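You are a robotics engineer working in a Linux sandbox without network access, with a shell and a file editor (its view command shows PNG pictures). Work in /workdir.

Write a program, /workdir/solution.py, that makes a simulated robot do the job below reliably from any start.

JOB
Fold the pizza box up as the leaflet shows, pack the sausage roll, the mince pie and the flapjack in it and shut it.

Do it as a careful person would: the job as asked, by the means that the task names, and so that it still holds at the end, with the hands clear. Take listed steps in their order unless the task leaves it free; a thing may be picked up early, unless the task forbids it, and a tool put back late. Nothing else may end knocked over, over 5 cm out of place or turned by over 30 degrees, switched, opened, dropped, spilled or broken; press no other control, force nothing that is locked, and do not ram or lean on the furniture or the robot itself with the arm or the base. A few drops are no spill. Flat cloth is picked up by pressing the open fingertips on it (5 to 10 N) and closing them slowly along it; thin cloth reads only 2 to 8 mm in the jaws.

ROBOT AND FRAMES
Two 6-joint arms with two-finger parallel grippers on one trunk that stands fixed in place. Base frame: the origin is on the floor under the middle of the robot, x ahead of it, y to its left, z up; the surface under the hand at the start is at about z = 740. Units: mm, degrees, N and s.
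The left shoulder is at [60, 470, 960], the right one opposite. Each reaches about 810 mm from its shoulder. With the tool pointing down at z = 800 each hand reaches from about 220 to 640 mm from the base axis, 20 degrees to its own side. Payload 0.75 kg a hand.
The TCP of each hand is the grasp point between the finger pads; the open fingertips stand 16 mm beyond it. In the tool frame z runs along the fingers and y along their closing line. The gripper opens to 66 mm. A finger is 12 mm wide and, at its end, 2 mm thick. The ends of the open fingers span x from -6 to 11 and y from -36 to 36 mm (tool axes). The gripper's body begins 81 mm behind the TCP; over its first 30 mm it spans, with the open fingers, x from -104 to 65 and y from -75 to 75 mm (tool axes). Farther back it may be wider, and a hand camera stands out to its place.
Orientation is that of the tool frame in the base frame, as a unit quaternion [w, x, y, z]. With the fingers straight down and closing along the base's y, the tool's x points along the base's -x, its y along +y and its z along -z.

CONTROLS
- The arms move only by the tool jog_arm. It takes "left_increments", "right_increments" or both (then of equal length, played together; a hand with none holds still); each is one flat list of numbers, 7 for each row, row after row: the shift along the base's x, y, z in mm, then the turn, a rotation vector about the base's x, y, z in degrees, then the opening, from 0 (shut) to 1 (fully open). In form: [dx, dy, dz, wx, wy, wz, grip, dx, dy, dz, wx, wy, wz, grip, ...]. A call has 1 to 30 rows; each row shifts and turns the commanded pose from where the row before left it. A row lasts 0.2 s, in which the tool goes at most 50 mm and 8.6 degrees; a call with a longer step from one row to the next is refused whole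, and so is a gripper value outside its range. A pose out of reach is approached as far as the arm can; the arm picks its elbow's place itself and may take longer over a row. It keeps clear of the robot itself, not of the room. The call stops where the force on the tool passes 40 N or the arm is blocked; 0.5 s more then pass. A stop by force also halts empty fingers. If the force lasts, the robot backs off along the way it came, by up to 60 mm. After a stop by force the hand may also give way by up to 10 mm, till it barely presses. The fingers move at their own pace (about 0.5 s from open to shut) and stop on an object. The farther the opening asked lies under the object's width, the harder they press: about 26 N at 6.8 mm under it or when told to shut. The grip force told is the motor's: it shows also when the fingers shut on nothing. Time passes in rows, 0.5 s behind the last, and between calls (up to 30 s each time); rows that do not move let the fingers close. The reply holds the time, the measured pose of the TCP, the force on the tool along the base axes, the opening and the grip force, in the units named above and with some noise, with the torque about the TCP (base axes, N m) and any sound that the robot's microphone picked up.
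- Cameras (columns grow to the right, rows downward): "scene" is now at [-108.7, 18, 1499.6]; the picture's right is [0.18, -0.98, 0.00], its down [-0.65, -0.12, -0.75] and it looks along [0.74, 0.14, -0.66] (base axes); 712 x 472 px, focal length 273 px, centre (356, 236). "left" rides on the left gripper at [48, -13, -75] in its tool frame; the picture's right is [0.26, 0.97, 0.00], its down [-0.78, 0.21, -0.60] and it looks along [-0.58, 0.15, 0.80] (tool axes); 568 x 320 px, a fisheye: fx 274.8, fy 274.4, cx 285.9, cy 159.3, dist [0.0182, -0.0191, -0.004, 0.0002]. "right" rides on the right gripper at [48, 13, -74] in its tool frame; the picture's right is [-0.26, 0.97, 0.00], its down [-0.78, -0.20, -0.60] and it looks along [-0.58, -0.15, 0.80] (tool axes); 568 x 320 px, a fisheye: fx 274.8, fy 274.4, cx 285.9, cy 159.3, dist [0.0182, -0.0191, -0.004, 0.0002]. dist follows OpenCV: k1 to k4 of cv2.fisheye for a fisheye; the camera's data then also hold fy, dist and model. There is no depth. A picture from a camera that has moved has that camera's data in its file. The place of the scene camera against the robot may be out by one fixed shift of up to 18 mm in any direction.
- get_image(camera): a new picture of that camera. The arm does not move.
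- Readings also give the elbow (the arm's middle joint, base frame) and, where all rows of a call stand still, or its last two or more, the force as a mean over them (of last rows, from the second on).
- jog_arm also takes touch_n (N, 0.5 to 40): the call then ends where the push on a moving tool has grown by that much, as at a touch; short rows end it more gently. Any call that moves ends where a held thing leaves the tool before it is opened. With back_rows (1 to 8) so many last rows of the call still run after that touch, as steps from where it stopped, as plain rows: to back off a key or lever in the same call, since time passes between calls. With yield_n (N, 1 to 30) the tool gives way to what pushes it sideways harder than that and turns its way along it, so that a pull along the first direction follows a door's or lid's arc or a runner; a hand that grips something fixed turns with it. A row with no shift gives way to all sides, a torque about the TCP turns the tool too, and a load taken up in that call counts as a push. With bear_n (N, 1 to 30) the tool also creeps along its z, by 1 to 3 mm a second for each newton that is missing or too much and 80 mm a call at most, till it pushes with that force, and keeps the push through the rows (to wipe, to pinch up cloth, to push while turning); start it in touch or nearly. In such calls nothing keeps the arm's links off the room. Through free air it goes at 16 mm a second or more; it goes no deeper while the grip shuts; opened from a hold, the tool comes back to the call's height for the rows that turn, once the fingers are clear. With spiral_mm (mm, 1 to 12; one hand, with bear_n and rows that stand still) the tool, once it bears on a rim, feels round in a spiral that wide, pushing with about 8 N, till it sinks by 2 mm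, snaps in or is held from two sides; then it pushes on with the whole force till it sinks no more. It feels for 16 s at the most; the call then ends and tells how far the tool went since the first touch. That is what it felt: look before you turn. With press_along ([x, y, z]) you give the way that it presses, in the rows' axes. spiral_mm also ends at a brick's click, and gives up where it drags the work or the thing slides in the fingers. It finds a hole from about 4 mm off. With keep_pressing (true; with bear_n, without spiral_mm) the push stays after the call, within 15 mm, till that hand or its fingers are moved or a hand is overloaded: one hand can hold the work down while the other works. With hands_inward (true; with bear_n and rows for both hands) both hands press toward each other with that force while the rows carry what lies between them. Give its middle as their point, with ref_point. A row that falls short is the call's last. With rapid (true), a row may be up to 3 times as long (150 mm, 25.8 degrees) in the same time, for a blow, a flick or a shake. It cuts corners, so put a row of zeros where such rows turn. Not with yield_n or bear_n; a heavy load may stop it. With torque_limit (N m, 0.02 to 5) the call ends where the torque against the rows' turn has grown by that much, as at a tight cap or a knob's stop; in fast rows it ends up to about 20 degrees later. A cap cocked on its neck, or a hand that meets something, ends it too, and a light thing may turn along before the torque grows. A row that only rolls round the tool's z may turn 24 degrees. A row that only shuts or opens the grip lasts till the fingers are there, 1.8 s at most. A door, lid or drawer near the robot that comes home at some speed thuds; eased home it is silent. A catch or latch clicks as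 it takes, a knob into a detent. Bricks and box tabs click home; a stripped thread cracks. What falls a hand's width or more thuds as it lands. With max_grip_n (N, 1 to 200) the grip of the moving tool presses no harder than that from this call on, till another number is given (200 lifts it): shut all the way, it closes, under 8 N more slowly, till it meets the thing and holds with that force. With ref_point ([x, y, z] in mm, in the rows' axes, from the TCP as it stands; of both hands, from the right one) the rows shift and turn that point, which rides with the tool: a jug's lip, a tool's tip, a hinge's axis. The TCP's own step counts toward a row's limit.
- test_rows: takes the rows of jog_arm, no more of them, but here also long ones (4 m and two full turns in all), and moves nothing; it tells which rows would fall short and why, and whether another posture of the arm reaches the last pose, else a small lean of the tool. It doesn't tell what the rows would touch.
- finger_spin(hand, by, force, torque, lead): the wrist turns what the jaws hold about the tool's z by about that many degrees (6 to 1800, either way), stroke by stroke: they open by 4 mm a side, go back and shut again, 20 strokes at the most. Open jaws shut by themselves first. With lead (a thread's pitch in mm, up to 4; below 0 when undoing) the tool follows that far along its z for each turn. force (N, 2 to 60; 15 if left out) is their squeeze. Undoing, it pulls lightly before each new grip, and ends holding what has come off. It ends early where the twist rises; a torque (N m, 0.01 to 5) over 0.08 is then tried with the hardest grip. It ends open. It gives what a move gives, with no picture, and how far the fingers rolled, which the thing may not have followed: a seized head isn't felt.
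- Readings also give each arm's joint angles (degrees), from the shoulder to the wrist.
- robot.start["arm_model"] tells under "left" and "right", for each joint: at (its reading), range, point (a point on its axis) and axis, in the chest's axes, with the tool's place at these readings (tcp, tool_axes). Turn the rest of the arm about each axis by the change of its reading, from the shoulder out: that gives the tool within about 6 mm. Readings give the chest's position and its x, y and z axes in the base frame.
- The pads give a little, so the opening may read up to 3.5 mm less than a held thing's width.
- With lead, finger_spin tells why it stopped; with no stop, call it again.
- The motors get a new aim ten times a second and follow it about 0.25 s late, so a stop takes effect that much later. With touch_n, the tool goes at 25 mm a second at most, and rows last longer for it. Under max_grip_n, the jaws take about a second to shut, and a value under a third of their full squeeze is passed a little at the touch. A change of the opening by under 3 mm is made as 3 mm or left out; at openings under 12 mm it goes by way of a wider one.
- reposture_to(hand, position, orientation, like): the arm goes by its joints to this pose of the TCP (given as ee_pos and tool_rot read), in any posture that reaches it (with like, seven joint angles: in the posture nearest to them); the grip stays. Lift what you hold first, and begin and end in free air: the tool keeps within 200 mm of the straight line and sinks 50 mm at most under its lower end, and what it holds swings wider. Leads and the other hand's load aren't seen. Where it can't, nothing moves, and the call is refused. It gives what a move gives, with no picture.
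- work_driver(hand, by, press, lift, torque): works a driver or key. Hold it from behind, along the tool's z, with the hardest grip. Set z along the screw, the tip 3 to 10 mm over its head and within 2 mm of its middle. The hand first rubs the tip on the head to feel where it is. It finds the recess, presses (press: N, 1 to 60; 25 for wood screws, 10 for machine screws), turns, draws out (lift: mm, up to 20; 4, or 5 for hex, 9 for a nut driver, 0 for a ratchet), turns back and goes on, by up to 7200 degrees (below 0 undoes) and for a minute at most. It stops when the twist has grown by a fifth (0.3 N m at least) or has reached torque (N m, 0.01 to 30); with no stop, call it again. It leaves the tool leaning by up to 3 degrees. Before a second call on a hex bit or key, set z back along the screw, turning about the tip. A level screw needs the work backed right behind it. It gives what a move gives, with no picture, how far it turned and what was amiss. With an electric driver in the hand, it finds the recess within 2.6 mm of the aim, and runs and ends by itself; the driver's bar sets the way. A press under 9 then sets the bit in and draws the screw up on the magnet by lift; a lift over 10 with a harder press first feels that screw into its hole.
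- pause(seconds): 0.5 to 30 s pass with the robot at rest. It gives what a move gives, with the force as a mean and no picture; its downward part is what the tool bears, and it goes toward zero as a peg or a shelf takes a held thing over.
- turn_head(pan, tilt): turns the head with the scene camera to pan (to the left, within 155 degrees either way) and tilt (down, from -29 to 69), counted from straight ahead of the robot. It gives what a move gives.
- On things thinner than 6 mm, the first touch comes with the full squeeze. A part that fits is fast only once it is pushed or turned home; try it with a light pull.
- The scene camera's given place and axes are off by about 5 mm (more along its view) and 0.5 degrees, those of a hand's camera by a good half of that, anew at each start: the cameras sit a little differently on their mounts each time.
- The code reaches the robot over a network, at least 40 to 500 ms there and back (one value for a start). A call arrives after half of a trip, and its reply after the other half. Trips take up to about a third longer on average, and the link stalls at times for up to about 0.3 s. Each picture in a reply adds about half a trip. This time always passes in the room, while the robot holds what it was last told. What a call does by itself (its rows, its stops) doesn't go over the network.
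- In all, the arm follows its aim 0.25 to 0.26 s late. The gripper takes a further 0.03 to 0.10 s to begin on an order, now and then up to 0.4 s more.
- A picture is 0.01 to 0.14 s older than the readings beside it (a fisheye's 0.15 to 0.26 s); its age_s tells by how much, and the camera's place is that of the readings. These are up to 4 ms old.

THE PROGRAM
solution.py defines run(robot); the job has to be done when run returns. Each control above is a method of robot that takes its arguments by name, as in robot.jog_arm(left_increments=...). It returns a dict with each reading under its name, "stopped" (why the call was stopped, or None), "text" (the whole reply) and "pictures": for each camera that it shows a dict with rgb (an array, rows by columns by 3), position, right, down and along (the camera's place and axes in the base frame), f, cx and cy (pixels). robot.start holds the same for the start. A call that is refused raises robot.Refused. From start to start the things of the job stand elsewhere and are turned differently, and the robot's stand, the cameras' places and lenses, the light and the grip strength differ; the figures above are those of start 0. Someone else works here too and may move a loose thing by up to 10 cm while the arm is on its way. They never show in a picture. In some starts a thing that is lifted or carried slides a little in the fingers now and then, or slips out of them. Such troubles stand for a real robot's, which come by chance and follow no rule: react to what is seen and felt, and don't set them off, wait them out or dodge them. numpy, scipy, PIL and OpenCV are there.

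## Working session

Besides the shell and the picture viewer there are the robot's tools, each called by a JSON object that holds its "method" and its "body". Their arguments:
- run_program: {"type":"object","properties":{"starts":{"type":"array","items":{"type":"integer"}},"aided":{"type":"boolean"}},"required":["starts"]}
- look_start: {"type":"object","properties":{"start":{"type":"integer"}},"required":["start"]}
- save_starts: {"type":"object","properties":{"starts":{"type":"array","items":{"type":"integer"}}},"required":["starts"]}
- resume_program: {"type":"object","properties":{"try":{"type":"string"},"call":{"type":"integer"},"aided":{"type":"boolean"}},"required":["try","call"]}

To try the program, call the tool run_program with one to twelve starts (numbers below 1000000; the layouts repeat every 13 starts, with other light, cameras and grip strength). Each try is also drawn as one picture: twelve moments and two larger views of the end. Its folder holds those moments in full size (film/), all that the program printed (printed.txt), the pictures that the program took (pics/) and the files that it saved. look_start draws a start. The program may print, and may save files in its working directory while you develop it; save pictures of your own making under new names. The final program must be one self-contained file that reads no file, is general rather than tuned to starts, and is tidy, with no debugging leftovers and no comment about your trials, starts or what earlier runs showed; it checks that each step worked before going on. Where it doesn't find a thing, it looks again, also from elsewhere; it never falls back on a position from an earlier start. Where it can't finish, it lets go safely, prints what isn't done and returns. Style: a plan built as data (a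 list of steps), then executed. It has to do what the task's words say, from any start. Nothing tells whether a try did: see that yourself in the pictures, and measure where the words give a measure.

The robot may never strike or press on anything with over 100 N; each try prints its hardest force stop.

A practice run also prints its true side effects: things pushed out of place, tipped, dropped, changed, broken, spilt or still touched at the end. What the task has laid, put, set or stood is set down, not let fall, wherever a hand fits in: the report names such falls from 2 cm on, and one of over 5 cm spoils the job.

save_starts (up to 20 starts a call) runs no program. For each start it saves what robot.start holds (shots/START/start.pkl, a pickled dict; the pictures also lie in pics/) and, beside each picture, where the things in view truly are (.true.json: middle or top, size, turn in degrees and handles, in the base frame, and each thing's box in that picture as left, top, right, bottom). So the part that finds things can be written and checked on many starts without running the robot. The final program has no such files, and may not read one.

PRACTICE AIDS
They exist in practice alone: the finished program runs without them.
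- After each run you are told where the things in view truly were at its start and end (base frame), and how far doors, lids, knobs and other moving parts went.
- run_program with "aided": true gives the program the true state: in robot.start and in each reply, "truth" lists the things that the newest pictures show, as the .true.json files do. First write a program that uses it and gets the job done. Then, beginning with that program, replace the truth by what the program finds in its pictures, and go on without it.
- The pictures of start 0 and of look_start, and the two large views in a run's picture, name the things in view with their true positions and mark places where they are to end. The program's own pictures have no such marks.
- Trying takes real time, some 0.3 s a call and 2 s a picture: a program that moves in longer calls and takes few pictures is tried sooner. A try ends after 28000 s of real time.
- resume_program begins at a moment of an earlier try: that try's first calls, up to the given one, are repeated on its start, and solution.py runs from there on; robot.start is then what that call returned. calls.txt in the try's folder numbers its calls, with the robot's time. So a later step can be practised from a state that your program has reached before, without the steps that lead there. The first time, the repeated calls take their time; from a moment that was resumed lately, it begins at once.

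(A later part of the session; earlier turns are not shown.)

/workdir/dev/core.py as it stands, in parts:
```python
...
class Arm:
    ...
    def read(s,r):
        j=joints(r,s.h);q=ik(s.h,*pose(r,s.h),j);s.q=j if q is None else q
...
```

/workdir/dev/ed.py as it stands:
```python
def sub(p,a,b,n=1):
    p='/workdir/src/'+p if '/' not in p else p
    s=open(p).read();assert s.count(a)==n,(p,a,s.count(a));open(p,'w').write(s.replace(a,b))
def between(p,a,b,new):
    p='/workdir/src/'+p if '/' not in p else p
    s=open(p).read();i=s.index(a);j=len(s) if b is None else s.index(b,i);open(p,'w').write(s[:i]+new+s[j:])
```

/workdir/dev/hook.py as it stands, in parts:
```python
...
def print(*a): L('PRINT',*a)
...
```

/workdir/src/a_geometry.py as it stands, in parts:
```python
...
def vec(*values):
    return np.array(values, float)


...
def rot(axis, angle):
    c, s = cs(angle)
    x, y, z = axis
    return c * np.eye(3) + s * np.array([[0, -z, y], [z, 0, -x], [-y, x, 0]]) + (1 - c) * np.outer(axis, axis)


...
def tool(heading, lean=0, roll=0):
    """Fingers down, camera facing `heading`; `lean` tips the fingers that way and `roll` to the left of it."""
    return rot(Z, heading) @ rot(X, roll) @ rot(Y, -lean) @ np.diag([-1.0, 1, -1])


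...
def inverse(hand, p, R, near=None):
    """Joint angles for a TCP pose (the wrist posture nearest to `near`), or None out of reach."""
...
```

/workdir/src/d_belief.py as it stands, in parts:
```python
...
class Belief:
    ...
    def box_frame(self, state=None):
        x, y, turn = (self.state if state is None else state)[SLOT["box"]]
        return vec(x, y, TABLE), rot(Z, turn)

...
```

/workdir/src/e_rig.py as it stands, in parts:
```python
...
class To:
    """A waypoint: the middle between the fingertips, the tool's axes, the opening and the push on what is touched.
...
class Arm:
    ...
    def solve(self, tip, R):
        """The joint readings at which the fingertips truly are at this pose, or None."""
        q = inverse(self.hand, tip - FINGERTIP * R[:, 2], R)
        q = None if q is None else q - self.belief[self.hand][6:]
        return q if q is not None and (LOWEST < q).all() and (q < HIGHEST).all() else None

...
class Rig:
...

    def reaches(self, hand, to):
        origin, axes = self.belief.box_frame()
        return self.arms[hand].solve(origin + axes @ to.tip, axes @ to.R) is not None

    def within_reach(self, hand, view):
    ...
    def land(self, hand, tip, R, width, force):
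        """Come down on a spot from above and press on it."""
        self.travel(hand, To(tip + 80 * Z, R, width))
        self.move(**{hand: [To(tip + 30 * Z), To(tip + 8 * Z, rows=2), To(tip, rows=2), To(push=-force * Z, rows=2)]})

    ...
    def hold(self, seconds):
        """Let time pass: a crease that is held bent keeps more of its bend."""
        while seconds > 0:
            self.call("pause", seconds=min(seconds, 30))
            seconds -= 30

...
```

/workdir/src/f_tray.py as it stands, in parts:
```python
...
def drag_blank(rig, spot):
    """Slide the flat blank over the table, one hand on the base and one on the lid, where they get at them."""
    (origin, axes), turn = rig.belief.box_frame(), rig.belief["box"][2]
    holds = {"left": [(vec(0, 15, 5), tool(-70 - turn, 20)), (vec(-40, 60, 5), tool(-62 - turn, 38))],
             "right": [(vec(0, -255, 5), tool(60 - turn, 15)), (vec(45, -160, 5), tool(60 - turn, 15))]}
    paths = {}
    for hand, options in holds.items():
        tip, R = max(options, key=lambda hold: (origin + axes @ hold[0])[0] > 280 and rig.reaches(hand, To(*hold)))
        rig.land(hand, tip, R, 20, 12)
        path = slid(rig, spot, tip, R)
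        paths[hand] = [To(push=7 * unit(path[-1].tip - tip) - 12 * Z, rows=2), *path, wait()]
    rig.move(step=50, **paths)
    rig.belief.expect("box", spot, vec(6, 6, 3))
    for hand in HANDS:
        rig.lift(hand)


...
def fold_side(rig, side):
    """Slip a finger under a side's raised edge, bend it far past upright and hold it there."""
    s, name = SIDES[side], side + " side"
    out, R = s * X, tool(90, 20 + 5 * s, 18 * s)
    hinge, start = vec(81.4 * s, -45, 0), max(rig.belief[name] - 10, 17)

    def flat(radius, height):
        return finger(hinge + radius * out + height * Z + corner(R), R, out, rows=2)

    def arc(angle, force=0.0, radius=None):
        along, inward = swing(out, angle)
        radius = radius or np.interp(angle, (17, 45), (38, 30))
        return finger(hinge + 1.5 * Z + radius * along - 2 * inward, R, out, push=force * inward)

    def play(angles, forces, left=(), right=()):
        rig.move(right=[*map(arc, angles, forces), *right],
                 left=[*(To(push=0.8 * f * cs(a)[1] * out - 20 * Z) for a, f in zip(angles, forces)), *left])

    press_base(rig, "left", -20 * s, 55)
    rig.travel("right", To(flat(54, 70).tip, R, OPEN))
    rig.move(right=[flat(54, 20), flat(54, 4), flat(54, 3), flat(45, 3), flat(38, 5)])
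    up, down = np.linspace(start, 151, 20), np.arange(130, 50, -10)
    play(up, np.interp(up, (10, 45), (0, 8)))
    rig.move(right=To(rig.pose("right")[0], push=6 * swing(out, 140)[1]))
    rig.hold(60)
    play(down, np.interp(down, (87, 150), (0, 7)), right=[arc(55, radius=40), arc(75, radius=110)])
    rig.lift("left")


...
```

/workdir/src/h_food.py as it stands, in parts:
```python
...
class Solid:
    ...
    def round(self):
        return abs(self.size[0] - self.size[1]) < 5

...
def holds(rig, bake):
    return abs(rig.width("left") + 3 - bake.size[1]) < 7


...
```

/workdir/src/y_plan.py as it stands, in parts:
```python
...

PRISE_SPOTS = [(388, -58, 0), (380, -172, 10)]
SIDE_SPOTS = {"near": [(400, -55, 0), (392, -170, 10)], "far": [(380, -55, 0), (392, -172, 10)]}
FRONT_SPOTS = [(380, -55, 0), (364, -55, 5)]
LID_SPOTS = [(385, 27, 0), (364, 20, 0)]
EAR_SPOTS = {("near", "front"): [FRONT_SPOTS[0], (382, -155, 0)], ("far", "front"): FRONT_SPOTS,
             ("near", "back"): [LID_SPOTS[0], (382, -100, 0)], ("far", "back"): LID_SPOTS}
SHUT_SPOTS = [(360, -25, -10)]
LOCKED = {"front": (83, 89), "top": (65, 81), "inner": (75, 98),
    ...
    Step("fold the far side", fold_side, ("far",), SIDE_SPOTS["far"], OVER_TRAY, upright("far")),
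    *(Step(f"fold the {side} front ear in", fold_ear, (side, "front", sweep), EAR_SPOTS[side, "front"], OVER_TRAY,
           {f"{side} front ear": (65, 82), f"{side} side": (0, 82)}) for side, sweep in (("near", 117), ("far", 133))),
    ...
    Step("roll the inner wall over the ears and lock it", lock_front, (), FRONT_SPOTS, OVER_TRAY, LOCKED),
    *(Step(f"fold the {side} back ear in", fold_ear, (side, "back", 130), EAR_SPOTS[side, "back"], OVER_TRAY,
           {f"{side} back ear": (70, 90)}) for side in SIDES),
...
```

```bash
cd /workdir; python - <<'E'
exec(open('dev/ed.py').read())
between('f_tray.py','    holds = {"left": [','        rig.land(hand, tip, R, 20, 12)','''    holds = {"left": [(vec(0, y, 5), tool(-76 - turn, lean)) for y, lean in ((15, 18), (15, 35), (70, 45))],
             "right": [(vec(x, y, 5), tool(60 - turn, 12)) for x, y in ((0, -255), (45, -160))]}
    paths = {}
    for hand, options in holds.items():
        tip, R = next((hold for hold in options if (origin + axes @ hold[0])[0] > 280 and rig.reaches(hand, To(*hold))),
                      options[-1])
''')
sub('f_tray.py','''    out, R = s * X, tool(90, 20 + 5 * s, 18 * s)
    hinge, start = vec(81.4 * s, -45, 0), max(rig.belief[name] - 10, 17)
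''','''    out, start = s * X, max(rig.belief[name] - 10, 17)
    hinge, R = vec(81.4 * s, -45, 0), tool(90, 20 + 5 * s, 18 * s)
    if rig.wrist_bend("right", To(hinge + 70 * Z, R)) < 10:
        hinge, R = hinge - 20 * Y, tool(90, 3, 18 * s)
''')
sub('e_rig.py','''    def reaches(self, hand, to):
        origin, axes = self.belief.box_frame()
        return self.arms[hand].solve(origin + axes @ to.tip, axes @ to.R) is not None
''','''    def posture(self, hand, to):
        origin, axes = self.belief.box_frame()
        return self.arms[hand].solve(origin + axes @ to.tip, axes @ to.R)

    def reaches(self, hand, to):
        return self.posture(hand, to) is not None

    def wrist_bend(self, hand, to):
        """A wrist that is nearly straight cannot steer the tool."""
        return self.posture(hand, to)[4] if self.reaches(hand, to) else 0
''')
between('y_plan.py','FRONT_SPOTS =','SHUT_SPOTS =','''FRONT_SPOTS = [(380, -55, 0), (371, -55, 0)]
LID_SPOTS = [(385, 27, 0), (372, 27, 0)]
''')
s=open('src/y_plan.py').read()
s=s.replace('EAR_SPOTS[side, "front"]','FRONT_SPOTS').replace('EAR_SPOTS[side, "back"]','LID_SPOTS').replace('(392, -170, 10)','(392, -175, 10)').replace('(392, -172, 10)','(390, -175, 10)').replace('(380, -172, 10)','(380, -177, 10)')
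open('src/y_plan.py','w').write(s)
E
python dev/dry2.py 12 | sed -n 2,14p | cut -c1-150; for l in 0 2 7; do python dev/dry2.py $l | grep -E "^(3|4) |TROU|unre" | head -4| cut -c1-150; done
python - <<'E'
exec(open('/workdir/dev/lib.py').read())
for spot in ((400,-55,0),(392,-55,4),(392,-64,4),(409,-46,-3),(392,-175,10),(400,-166,7)):
    A=rot(Z,spot[2]);o=vec(*spot[:2],740)
    print(spot,[round(inverse('right',o+A@vec(-81,y,z)-16*(A@R)[:,2],A@R)[4]) for R,y in ((tool(90,15,-18),-45),(tool(90,3,-18),-65)) for z in (10,70)])
E
```

```text
1 calibrate the arms on  [ 407. -197.  -52.] c4 l: lim 1(j2) q5 39 st 0 r 602 dk 63 r: lim 30(j3) q5 39 st 0 r 472 dk 69
   TROUBLE out of the left arm's reach
3 prise the near side up [ 407. -197.  -52.] c4 l: lim 1(j2) q5 36 st 0 r 592 dk 164
   TROUBLE out of the left arm's reach
4 fold the near side     [ 407. -197.  -52.] c4 l: lim 3(j2) q5 36 st 0 r 593 dk 171
   TROUBLE out of the left arm's reach
5 start the far side's c [ 407. -197.  -52.] c4 l: lim 3(j2) q5 36 st 0 r 593 dk 171
   TROUBLE out of the left arm's reach
6 fold the far side      [ 407. -197.  -52.] c4 l: lim 3(j2) q5 36 st 0 r 593 dk 171
   TROUBLE out of the left arm's reach
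7 fold the near front ea [ 407. -197.  -52.] c4 l: lim 3(j2) q5 36 st 0 r 593 dk 171
   TROUBLE out of the left arm's reach
8 fold the far front ear [ 407. -197.  -52.] c4 l: lim 3(j2) q5 36 st 0 r 593 dk 171
3 prise the near side up [388. -58.   0.] c44 l: lim 4(j2) q5 44 st 3 r 578 dk 63 r: lim 16(j2) q5 22 st 6 r 499 dk 11
4 fold the near side     [400. -55.   0.] c38 l: lim 10(j2) q5 24 st 6 r 557 dk 99 r: lim 36(j2) q5 14 st 6 r 435 dk 4
3 prise the near side up [388. -58.   0.] c58 l: lim 5(j2) q5 32 st 5 r 561 dk 93 r: lim 16(j2) q5 19 st 6 r 499 dk 11
4 fold the near side     [400. -55.   0.] c52 l: lim 10(j2) q5 24 st 6 r 557 dk 99 r: lim 36(j2) q5 14 st 6 r 435 dk 4
3 prise the near side up [388. -58.   0.] c49 l: lim 5(j2) q5 26 st 4 r 559 dk 91 r: lim 16(j2) q5 21 st 6 r 499 dk 11
4 fold the near side     [400. -55.   0.] c42 l: lim 10(j2) q5 24 st 6 r 557 dk 99 r: lim 36(j2) q5 14 st 6 r 435 dk 4
(400, -55, 0) [14, 23, 30, 38]
(392, -55, 4) [12, 22, 28, 36]
(392, -64, 4) [11, 21, 27, 35]
(409, -46, -3) [17, 26, 33, 41]
(392, -175, 10) [4, 14, 11, 23]
(400, -166, 7) [3, 14, 14, 25]
```

```bash
cd /workdir; python - <<'E'
exec(open('dev/ed.py').read())
sub('f_tray.py','''[(vec(0, y, 5), tool(-76 - turn, lean)) for y, lean in ((15, 18), (15, 35), (70, 45))],''','''[(vec(x, y, 5), tool(-76 - turn, lean))
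                      for x, y, lean in ((0, 15, 18), (0, 15, 33), (0, 65, 38), (-50, 70, 38))],''')
sub('f_tray.py','''To(hinge + 70 * Z, R)) < 10:
        hinge, R = hinge - 20 * Y, tool(90, 3, 18 * s)''','''To(hinge + 10 * Z, R)) < 8:
        hinge, R = hinge - 23 * Y, tool(90, 1, 18 * s)''')
E
python dev/dry2.py 12 | sed -n 2,30p | cut -c1-150 | grep -vE "^(1[0-2]|1[6-9]|2[34])"; for l in 0 8; do python dev/dry2.py $l | grep -E "^(3|4) |TROU|unre" | head -4| cut -c1-150; done
```

```text
1 calibrate the arms on  [ 407. -197.  -52.] c4 l: lim 1(j2) q5 39 st 0 r 602 dk 63 r: lim 30(j3) q5 39 st 0 r 472 dk 69
3 prise the near side up [ 380. -177.   10.] c11 l: lim 1(j2) q5 16 st 10 r 593 dk -6 r: lim 25(j2) q5 13 st 8 r 439 dk 7
4 fold the near side     [ 392. -175.   10.] c5 l: lim 5(j2) q5 21 st 6 r 548 dk 65 r: lim 38(j3) q5 13 st 10 r 413 dk -5
5 start the far side's c [ 392. -175.   10.] c5 l: lim 0(j2) q5 32 st 11 r 599 dk 131 r: lim 10(j5) q5 30 st 10 r 549 dk 49
6 fold the far side      [ 392. -175.   10.] c9 l: lim 8(j2) q5 17 st 6 r 537 dk 52 r: lim 10(j2) q5 63 st 4 r 555 dk 167
7 fold the near front ea [371. -55.   0.] c-2 l: lim 8(j2) q5 16 st 6 r 541 dk -7 r: lim 30(j2) q5 19 st 9 r 412 dk 61
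8 fold the far front ear [371. -55.   0.] c-3 l: lim 9(j2) q5 46 st 9 r 564 dk 141 r: lim 30(j2) q5 21 st 9 r 412 dk 83
9 start the front wall's [371. -55.   0.] c-3 l: lim 25(j2) q5 16 st 5 r 460 dk 64 r: lim 30(j2) q5 21 st 25 r 517 dk 26
13 fold the near back ear [372.  27.   0.] c1 l: lim 17(j2) q5 43 st 5 r 527 dk 94 r: lim 30(j2) q5 14 st 4 r 462 dk -5
14 fold the far back ear  [372.  27.   0.] c1 l: lim 24(j2) q5 40 st 5 r 475 dk 67 r: lim 13(j2) q5 46 st 4 r 535 dk 147
15 fold the back wall up  [372.  27.   0.] c1 l: lim 28(j2) q5 27 st 6 r 464 dk 95 r: lim 35(j2) q5 21 st 10 r 542 dk 98
20 pack the sausage roll  [372.  27.   0.] c1 l: lim 1(j2) q5 44 st 8 r 598 dk 140 r: lim 49(j3) q5 53 st 0 r 314 dk 137
21 pack the mince pie     [372.  27.   0.] c1 l: lim 1(j2) q5 45 st 10 r 599 dk 108 r: lim 49(j3) q5 53 st 0 r 314 dk 137
22 pack the flapjack      [372.  27.   0.] c1 l: lim 9(j2) q5 37 st 5 r 565 dk 76 r: lim 49(j3) q5 53 st 0 r 314 dk 137
3 prise the near side up [388. -58.   0.] c44 l: lim 4(j2) q5 44 st 3 r 578 dk 63 r: lim 16(j2) q5 22 st 6 r 499 dk 11
4 fold the near side     [400. -55.   0.] c38 l: lim 10(j2) q5 24 st 6 r 557 dk 99 r: lim 36(j2) q5 14 st 6 r 435 dk 4
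3 prise the near side up [388. -58.   0.] c77 l: lim 10(j2) q5 33 st 5 r 558 dk 59 r: lim 16(j2) q5 21 st 6 r 499 dk 11
4 fold the near side     [400. -55.   0.] c77 l: lim 10(j2) q5 24 st 6 r 557 dk 99 r: lim 36(j2) q5 14 st 6 r 435 dk 4
```

```bash
cd /workdir && ls && wc -l src/*.py && cat dev/build.py && ls runs | tail -20
```

```text
dev
pics
runs
shots
solution.py
src
start0
  126 src/a_geometry.py
  108 src/b_blank.py
  147 src/c_picture.py
  112 src/d_belief.py
  224 src/e_rig.py
  267 src/f_tray.py
  140 src/g_lid.py
  175 src/h_food.py
   60 src/i_shut.py
  122 src/y_plan.py
 1481 total
"build.py final | build.py first last | build.py RUN:CALL:FIRST:LAST ... ; '-' appends stdin"
import sys,glob,pickle,base64,zlib
src='\n\n'.join(open(f).read().rstrip('\n')+'\n' for f in sorted(glob.glob('/workdir/src/[a-y]_*.py')))
a=sys.argv[1:]
if a[:1]!=['final']:
    src+=open('/workdir/dev/hook.py').read()
    for x in a:
        if ':' in x:
            run,call,first,last=x.split(':');s=pickle.load(open(glob.glob('/workdir/runs/%s*'%run)[0]+'/out.pkl','rb'))['snaps'][int(call)]
            src+='RESUMES.append((%r,%r,%s,%s))\n'%(pickle.loads(s)['reply'],base64.b64encode(s),first,last)
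    if len(a)>=2 and ':' not in a[0]: src+='FIRST=%s;LAST=%s\n'%(a[0],a[1])
    if a[-1:]==['-']: src+=sys.stdin.read()
open('/workdir/solution.py','w').write(src);compile(src,'s','exec')
058_start6
059_start0
059_start2
059_start4
059_start6
060_start0
060_start2
060_start4
060_start6
061_start2
062_start2
063_start0
064_start1
064_start10
064_start11
064_start3
064_start5
064_start7
064_start8
064_start9
```

```bash
cd /workdir && cat src/a_geometry.py src/b_blank.py src/c_picture.py
```

```text
"""Fold a pizza box as its leaflet shows, pack three bakes in it and shut it.

The job is a list of steps (PLAN, at the end); each is carried out, looked at and repeated if it did not take.
Card is found by fitting the edges of a hinged model of the blank to the pictures. The same fit tells
how far the arms and cameras are off their readings. Units: mm, degrees, N, s.
"""
import re
from copy import deepcopy
from dataclasses import dataclass, field
from itertools import product

import cv2
import numpy as np
from scipy.spatial.transform import Rotation

X, Y, Z = np.eye(3)
ZERO = np.zeros(3)
HANDS = ("left", "right")
TABLE = 740.0


# ---------------------------------------------------------------- geometry

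def vec(*values):
    return np.array(values, float)


def unit(v):
    return v / (np.linalg.norm(v, axis=-1, keepdims=True) + 1e-12)


def cs(angle):
    return np.cos(np.radians(angle)), np.sin(np.radians(angle))


def wrap(angle, period=360):
    return (angle + period / 2) % period - period / 2


def rot(axis, angle):
    c, s = cs(angle)
    x, y, z = axis
    return c * np.eye(3) + s * np.array([[0, -z, y], [z, 0, -x], [-y, x, 0]]) + (1 - c) * np.outer(axis, axis)


def from_rotvec(turn):
    return rot(unit(turn), np.linalg.norm(turn))


def rotvec(R):
    return np.degrees(Rotation.from_matrix(R).as_rotvec())


def frame(z, y, toward):
    """Tool axes with the fingers along z, closing along y, and x on the side `toward`."""
    y = y * np.sign(np.cross(y, z) @ toward)
    return np.c_[np.cross(y, z), y, z]


def tool(heading, lean=0, roll=0):
    """Fingers down, camera facing `heading`; `lean` tips the fingers that way and `roll` to the left of it."""
    return rot(Z, heading) @ rot(X, roll) @ rot(Y, -lean) @ np.diag([-1.0, 1, -1])


# ---------------------------------------------------------------- arm kinematics

SHOULDER = {"left": vec(60, 470, 960), "right": vec(60, -470, 960)}
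MIRROR = {"left": -1, "right": 1}
LINKS = np.array([(0, 0, 0), (59.55, 0, 300), (0, 0, 200), (0, 0, 100), (0, 0, 104.7), (0, 0, 95.05)])
MASSES = vec(0, 0.8, 0.4, 0.3, 0.2, 0.6)
LOWEST, HIGHEST = vec(-175, -104, 2, -175, -105, -175), vec(175, 66, 178, 175, 124, 175)
FINGERTIP = 16


def chain(hand, q):
    """TCP, tool axes, and a point and the direction of every joint's axis."""
    twist = MIRROR[hand] * Z
    p, R, points, axes = SHOULDER[hand], np.eye(3), [], []
    for angle, axis, link in zip(q, (twist, Y, Y, twist, Y, twist), LINKS):
        points.append(p)
        axes.append(R @ axis)
        R = R @ rot(axis, angle)
        p = p + R @ link
    return p, R, np.array(points), np.array(axes)


def forward(hand, q):
    return chain(hand, q)[:2]


def inverse(hand, p, R, near=None):
    """Joint angles for a TCP pose (the wrist posture nearest to `near`), or None out of reach."""
    w = p - LINKS[4:, 2].sum() * R[:, 2] - SHOULDER[hand]
    upper, fore, bend = np.hypot(59.55, 300), 300, np.arctan2(59.55, 300)
    if w @ w > (upper + fore) ** 2:
        return None
    base = np.arctan2(w[1], w[0])
    elbow = np.arccos((w @ w - upper ** 2 - fore ** 2) / (2 * upper * fore))
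    lift = np.arctan2(np.hypot(*w[:2]), w[2]) - np.arctan2(fore * np.sin(elbow), upper + fore * np.cos(elbow)) - bend
    M = (rot(Z, np.degrees(base)) @ rot(Y, np.degrees(lift + elbow + bend))).T @ R
    a, b, c = np.arctan2(M[1, 2], M[0, 2]), np.arccos(np.clip(M[2, 2], -1, 1)), np.arctan2(M[2, 1], -M[2, 0])
    s = MIRROR[hand]
    postures = [wrap(np.degrees([s * base, lift, elbow + bend, s * (a + flip), b * np.cos(flip), s * (c + flip)]))
                for flip in (0, np.pi)]
    return postures[0] if near is None else min(postures, key=lambda q: np.abs(q - near).sum())


def gravity(hand, q):
    """Torque of the arm's weight on each joint, N m."""
    _, _, points, axes = chain(hand, q)
    middles = np.vstack([(points[:-1] + points[1:]) / 2, points[5]])
    moments = [np.cross(MASSES[j:] @ (middles[j:] - points[j]), -9.81e-3 * Z) for j in range(6)]
    return (axes * moments).sum(1)


def read_pose(reply, hand):
    w, x, y, z = reply[hand + "_tool_rot"]
    return vec(*reply[hand + "_ee_pos"]), Rotation.from_quat([x, y, z, w]).as_matrix()


def read_joints(reply, hand):
    joints = np.delete(vec(*reply[hand + "_joint angles"]), 2)
    exact = inverse(hand, *read_pose(reply, hand), joints)
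    return joints if exact is None or np.abs(exact - joints).max() > 1 else exact


# ---------------------------------------------------------------- the blank
# Box frame: origin on the table under the middle of the base, y toward the front wall, x toward the far side.

CARD = 3.0


class Panel:
    """A flat piece of the blank. The first edge of `outline` is its crease; `cut` lists the edges that are cut."""

    def __init__(self, parent, outline, cut, mirrored=False):
        self.parent, self.cut = parent, cut
        self.outline = np.array(outline, float) * (-1 if mirrored else 1, 1)
        self.along = np.roll(self.outline, -1, 0) - self.outline
        normals = unit(np.c_[self.along[:, 1], -self.along[:, 0]])
        self.normals = normals * np.sign(normals[0] @ (self.outline[0] - self.outline.mean(0)))
        self.pivot = vec(*self.outline[0], CARD / 2)
        self.axis = np.cross(Z, vec(*self.normals[0], 0))

    def covers(self, points, margin=0.0):
        return (((points[:, None, :2] - self.outline) * self.normals).sum(2) < margin).all(1)


def trapezium(y0, half0, y1, half1):
    return [(-half0, y0), (half0, y0), (half1, y1), (-half1, y1)]


def make_panels():
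    panels = {
        "base": Panel(None, trapezium(-86.6, 81.4, 86.6, 81.4), ()),
        "front": Panel("base", trapezium(86.6, 81.6, 131.7, 81.6), (1, 3)),
        "top": Panel("front", trapezium(131.7, 79, 138.3, 79), ()),
        "inner": Panel("top", trapezium(138.3, 78.7, 181.6, 75.6), (1, 3)),
        "back": Panel("base", trapezium(-86.6, 81.6, -131.7, 81.6), (1, 3)),
        "lid": Panel("back", trapezium(-131.7, 77, -294, 77), ()),
        "flap": Panel("lid", trapezium(-294, 72.8, -332.3, 60.5), (1, 2, 3)),
    }
    for side, mirrored in (("near", True), ("far", False)):
        def add(name, parent, outline, cut):
            panels[f"{side} {name}"] = Panel(parent, outline, cut, mirrored)
        add("side", "base", [(81.4, -83.2), (81.4, 83.2), (126.4, 83.2), (126.4, -83.2)], (2,))
        add("front ear", f"{side} side",
            [(84.4, 83.2), (124.3, 83.2), (124.3, 122.2), (114, 142.1), (84.4, 142.1)], (1, 2, 3, 4))
        add("back ear", f"{side} side",
            [(84.4, -83.2), (124.7, -83.2), (124.7, -115.4), (114.6, -135.9), (84.4, -135.9)], (1, 2, 3, 4))
        add("wing", "lid", [(77, -289.3), (77, -138), (83, -139.5), (92.1, -145.5), (104, -158.9), (114.2, -178.4),
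                            (114.2, -274.2)], (2, 3, 4, 5, 6))
    return panels


PANELS = make_panels()
CREASES = [name for name in PANELS if name != "base"]
INNER_END = [((-24, 181.6), (24, 181.6))] + [((s * a, y), (s * b, y)) for s in (-1, 1)
                                             for a, b, y in ((29, 60, 184.6), (65, 75.6, 181.6))]


def lineage(name):
    """The creases that carry a panel."""
    return [] if name == "base" else [name] + lineage(PANELS[name].parent)


def fold_up(angles):
    """Rotation and shift that take each panel from the flat blank to its place in the box frame."""
    places = {"base": (np.eye(3), ZERO)}
    for name in CREASES:
        panel = PANELS[name]
        R, t = places[panel.parent]
        turn = rot(panel.axis, angles[name])
        places[name] = R @ turn, t + R @ (panel.pivot - turn @ panel.pivot)
    return places


def edge_samples(spacing=5.0):
    """Points along the cuts and creases of the flat blank, on either face: panel, place, outward normal, face, crease."""
    edges = [("inner", vec(*a), vec(*b) - a, vec(0, 1), False) for a, b in INNER_END]
    for name in CREASES:
        panel = PANELS[name]
        edges += [(name, panel.outline[i], panel.along[i], panel.normals[i], i == 0) for i in (0, *panel.cut)]
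    rows = []
    for name, start, along, normal, crease in edges:
        count = max(2, int(np.linalg.norm(along) / spacing))
        rows += [(CREASES.index(name), vec(*start + along * k, CARD * (face > 0)), vec(*normal, 0), face, crease)
                 for k in np.arange(1, count) / count for face in (1, -1)]
    return [np.array(column) for column in zip(*rows)]


SAMPLES = edge_samples()
NAMES = np.array(CREASES)
CARRIES = np.array([[crease in lineage(name) for crease in CREASES] for name in CREASES])


def visible_edges(angles, eye):
    """The edge points of the folded blank that are seen from `eye`: panel, place and direction (box frame)."""
    places = fold_up(angles)
    panel, flat, outward, face, crease = SAMPLES
    R, t = (np.array([places[name][k] for name in CREASES])[panel] for k in (0, 1))
    bend = np.array([angles[name] for name in CREASES])[panel]
    mitre = crease * face * CARD / 2 * np.tan(np.radians(np.clip(bend, 0, 110) / 2))
    points = np.einsum("nij,nj->ni", R, flat - mitre[:, None] * outward) + t
    outward, normal = np.einsum("nij,nj->ni", R, outward), R[:, :, 2] * face[:, None]
    parent = np.array([places[PANELS[name].parent][0][:, 2] for name in CREASES])[panel] * face[:, None]
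    ray = unit(eye - points)
    faces_eye = [(ray * n).sum(1) > 0.1 for n in (normal, np.where(crease[:, None], parent, outward))]
    seen = (faces_eye[0] | faces_eye[1]) & (~crease | (bend > 25))
    for name, (turn, shift) in places.items():
        start, way = (points - shift) @ turn, ray @ turn
        depth = (CARD / 2 - start[:, 2]) / (way[:, 2] + 1e-9)
        seen &= (depth < 0.5) | ~PANELS[name].covers(start + depth[:, None] * way, 1.0) | (NAMES[panel] == name)
    return panel[seen], points[seen], np.cross(outward, normal)[seen]
# ---------------------------------------------------------------- pictures

CONTRAST = np.float32([[0.3, 0.5, 0.2], [0, 1.2, -1.2], [1.2, -1.2, 0]])
EDGE_WEIGHT = 0.12
FINGER_HULL = np.array([*product((-8, 13), (-2, 5), [18]), *product((-22, 30), (-1, 36), [-58])], float)


class Picture:
    """A camera picture with its lens. `position` and `axes` (right, down, along) are set by the belief.

    `clear` marks where edges count: away from the own fingers and, with `card_only`, from all that is dark or grey.
    """

    def __init__(self, camera, data, reply, card_only=True):
        self.camera, self.data = camera, data
        self.joints = read_joints(reply, camera) if camera in HANDS else np.zeros(0)
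        p, R = read_pose(reply, camera) if camera in HANDS else (ZERO, np.eye(3))
        self.position, self.axes = vec(*data["position"]), np.c_[data["right"], data["down"], data["along"]]
        self.mount = R.T @ (self.position - p), R.T @ self.axes
        self.rgb = cv2.GaussianBlur(np.asarray(data["rgb"], np.float32), (0, 0), 0.8)
        self.colour = np.log(self.rgb + 12) @ CONTRAST.T
        red, _, blue = self.rgb.transpose(2, 0, 1)
        warm = ((red - blue > 0.2 * red + 6) & (red > 50)) | (red > 200)
        other = cv2.morphologyEx(np.uint8(~warm & card_only), cv2.MORPH_OPEN, np.ones((5, 5), np.uint8))
        for side in (1, -1) if camera in HANDS else ():
            corners = p + (FINGER_HULL + reply[camera + "_width"] / 2 * Y) * (1, side, 1) @ R.T
            points = np.vstack([*(corners + k * (corner - corners) for corner in corners for k in (0, 0.25, 0.5))])
            cv2.fillConvexPoly(other, cv2.convexHull(np.int32(self.project(points))), 1)
        self.clear = 1 - cv2.dilate(other, np.ones((7, 7), np.uint8)).astype(np.float32)

    def project(self, points):
        x, y, z = np.moveaxis((points - self.position) @ self.axes, -1, 0)
        d = self.data
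        if "dist" in d:
            radius = np.hypot(x, y) + 1e-9
            angle = np.arctan2(radius, z)
            scale = angle * np.polyval([*d["dist"][::-1], 1], np.minimum(angle, 1.3) ** 2) / radius
        else:
            scale = 1 / np.maximum(z, 1)
        return np.stack([d["cx"] + d["f"] * x * scale, d["cy"] + d.get("fy", d["f"]) * y * scale], -1)

    @staticmethod
    def sample(image, pixels):
        pixels = pixels.astype(np.float32)
        return cv2.remap(image, pixels[..., 0], pixels[..., 1], cv2.INTER_LINEAR)

    def project_edges(self, points, along):
        """Pixels and normals of edge points, and how far a shift of each point moves it along its normal."""
        pixels = self.project(points)
        normals = unit(self.project(points + 0.1 * along) - pixels)[:, ::-1] * (1, -1)
        slope = [((self.project(points + 0.01 * e) - pixels) * normals).sum(1) * 100 for e in (X, Y, Z)]
        return pixels, normals, np.stack(slope, 1)

    def edges(self, pixels, normals, reach, keep=6):
        """Offsets and strengths (0 to 1) of the steps in colour along each normal."""
        steps = np.arange(-reach - 2, reach + 2.1, 0.5)
        line = pixels[:, None] + steps[:, None] * normals[:, None]
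        across = 1.5 * normals[:, None, ::-1] * (1, -1)
        colour = sum(self.sample(self.colour, line + k * across) for k in (-1, 0, 1)) / 3
        contrast = np.linalg.norm(colour[:, :-4] - colour[:, 4:], axis=2)
        left, middle, right = contrast[:, :-2], contrast[:, 1:-1], contrast[:, 2:]
        peak = (middle > left) & (middle >= right) & (self.sample(self.clear, line)[:, 3:-3] > 0.99)
        strength = np.clip((peak * middle - 0.03) / 0.1, 0, 1)
        offsets = steps[3:-3] + 0.25 * np.clip((left - right) / (left - 2 * middle + right - 1e-9), -1, 1)
        best = np.argsort(-strength * np.exp(-(offsets / reach) ** 2), 1)[:, :keep]
        return np.take_along_axis(offsets, best, 1), np.take_along_axis(strength, best, 1)

    def search(self, outline, spots, turns, blur):
        """How well edges run along `outline(turn)` at each spot: the best score there, and its turn."""
        gx, gy = (cv2.Sobel(self.colour, cv2.CV_32F, dx, 1 - dx) / 4 for dx in (1, 0))
        power = (gx ** 2 + gy ** 2).sum(2)
        field = np.dstack([(gx ** 2 - gy ** 2).sum(2), 2 * (gx * gy).sum(2)])
        field = cv2.GaussianBlur(field * (self.clear / (power + 0.08 ** 2))[..., None], (0, 0), blur)
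        scores = []
        for turn in turns:
            points, along = outline(turn)
            nx, ny = self.project_edges(spots.mean(0) + points, along)[1].T
            seen = self.sample(field, self.project(spots[:, None] + points))
            scores.append((seen * np.c_[nx ** 2 - ny ** 2, 2 * nx * ny]).sum(2).mean(1))
        return np.max(scores, 0), np.array(turns)[np.argmax(scores, 0)]


def best_places(spots, scores, turns, count, apart):
    """The highest peaks of a search, as (x, y, turn)."""
    places = []
    for _ in range(count):
        best = scores.argmax()
        places.append(vec(*spots[best, :2], turns[best]))
        scores = np.where(np.linalg.norm(spots - spots[best], axis=1) < apart, -np.inf, scores)
    return places


def match_edges(A, offsets, strength, start, spread, tries):
    """Find z (unit normal prior) that moves the samples by A z onto edges, searching `spread` around `start`.

    Returns z, the information gained on it and how well each sample then lies on an edge.
    """
    basis = np.linalg.svd(A, full_matrices=False)[2][:16].T
    B, first = A @ basis, basis.T @ start
    z = first + spread * np.random.default_rng(0).normal(size=(tries, len(first))) * (np.arange(tries) > 0)[:, None]
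    doubt = spread * np.linalg.norm(A, axis=1)
    for share in np.geomspace(0.4, 0.01, 12):
        width = np.hypot(share * doubt, 0.9)
        miss = offsets - ((z - first) @ B.T)[..., None]
        pull = strength * np.exp(-0.5 * np.minimum((miss / width[:, None]) ** 2, 50))
        total = pull.sum(2)
        hits = total / (total + 0.15)
        trust = EDGE_WEIGHT * hits / (0.3 + 0.15 * width) ** 2
        step = (pull * miss).sum(2) / (total + 1e-9)
        H = (B.T * trust[:, None]) @ B + np.eye(len(first))
        z = z + np.linalg.solve(H, ((trust * step) @ B - z)[..., None])[..., 0]
    best = np.argmax(4 * EDGE_WEIGHT * hits.sum(1) - (z ** 2).sum(1) / 2)
    return start + basis @ (z[best] - first), (A.T * trust[best]) @ A, hits[best]


@dataclass
class Fit:
    """`share` of the `count` edge points lie on edges of the pictures; `worst` is that share in the poorest picture."""
    state: np.ndarray
    covariance: np.ndarray
    share: float = 0.0
    worst: float = 0.0
    count: int = 0
    score: float = -np.inf


def fit_edges(pictures, predict, mean, covariance):
    """Slide a model onto the edges of the pictures, from coarse to fine.

    `predict(picture, state)` gives the pixels and normals of the model's edges, and how the state moves them.
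    """
    L, z = np.linalg.cholesky(covariance), np.zeros(len(mean))
    for spread, tries in ((1, 24), (0.25, 8), (0.05, 1), (0, 1)):
        parts = []
        for picture in pictures:
            pixels, normals, J = predict(picture, mean + L @ z)
            use = picture.sample(picture.clear, pixels[:, None])[:, 0] > 0.99
            if use.any():
                A = J[use] @ L
                reach = min(60, 3 + 2.5 * spread * np.linalg.norm(A, axis=1).max())
                parts.append((A, *picture.edges(pixels[use], normals[use], reach)))
        if not parts:
            return Fit(mean, covariance)
        z, information, hits = match_edges(*map(np.concatenate, zip(*parts)), z, spread, tries)
    covariance = L @ np.linalg.inv(information + np.eye(len(z))) @ L.T
    worst = min((own.sum() + 15) / (len(own) + 15) for own in np.split(hits, np.cumsum([len(A) for A, *_ in parts])))
    return Fit(mean + L @ z, covariance, hits.mean(), worst, len(hits), (hits - 0.3).sum() / 2 - z @ z / 2)
```

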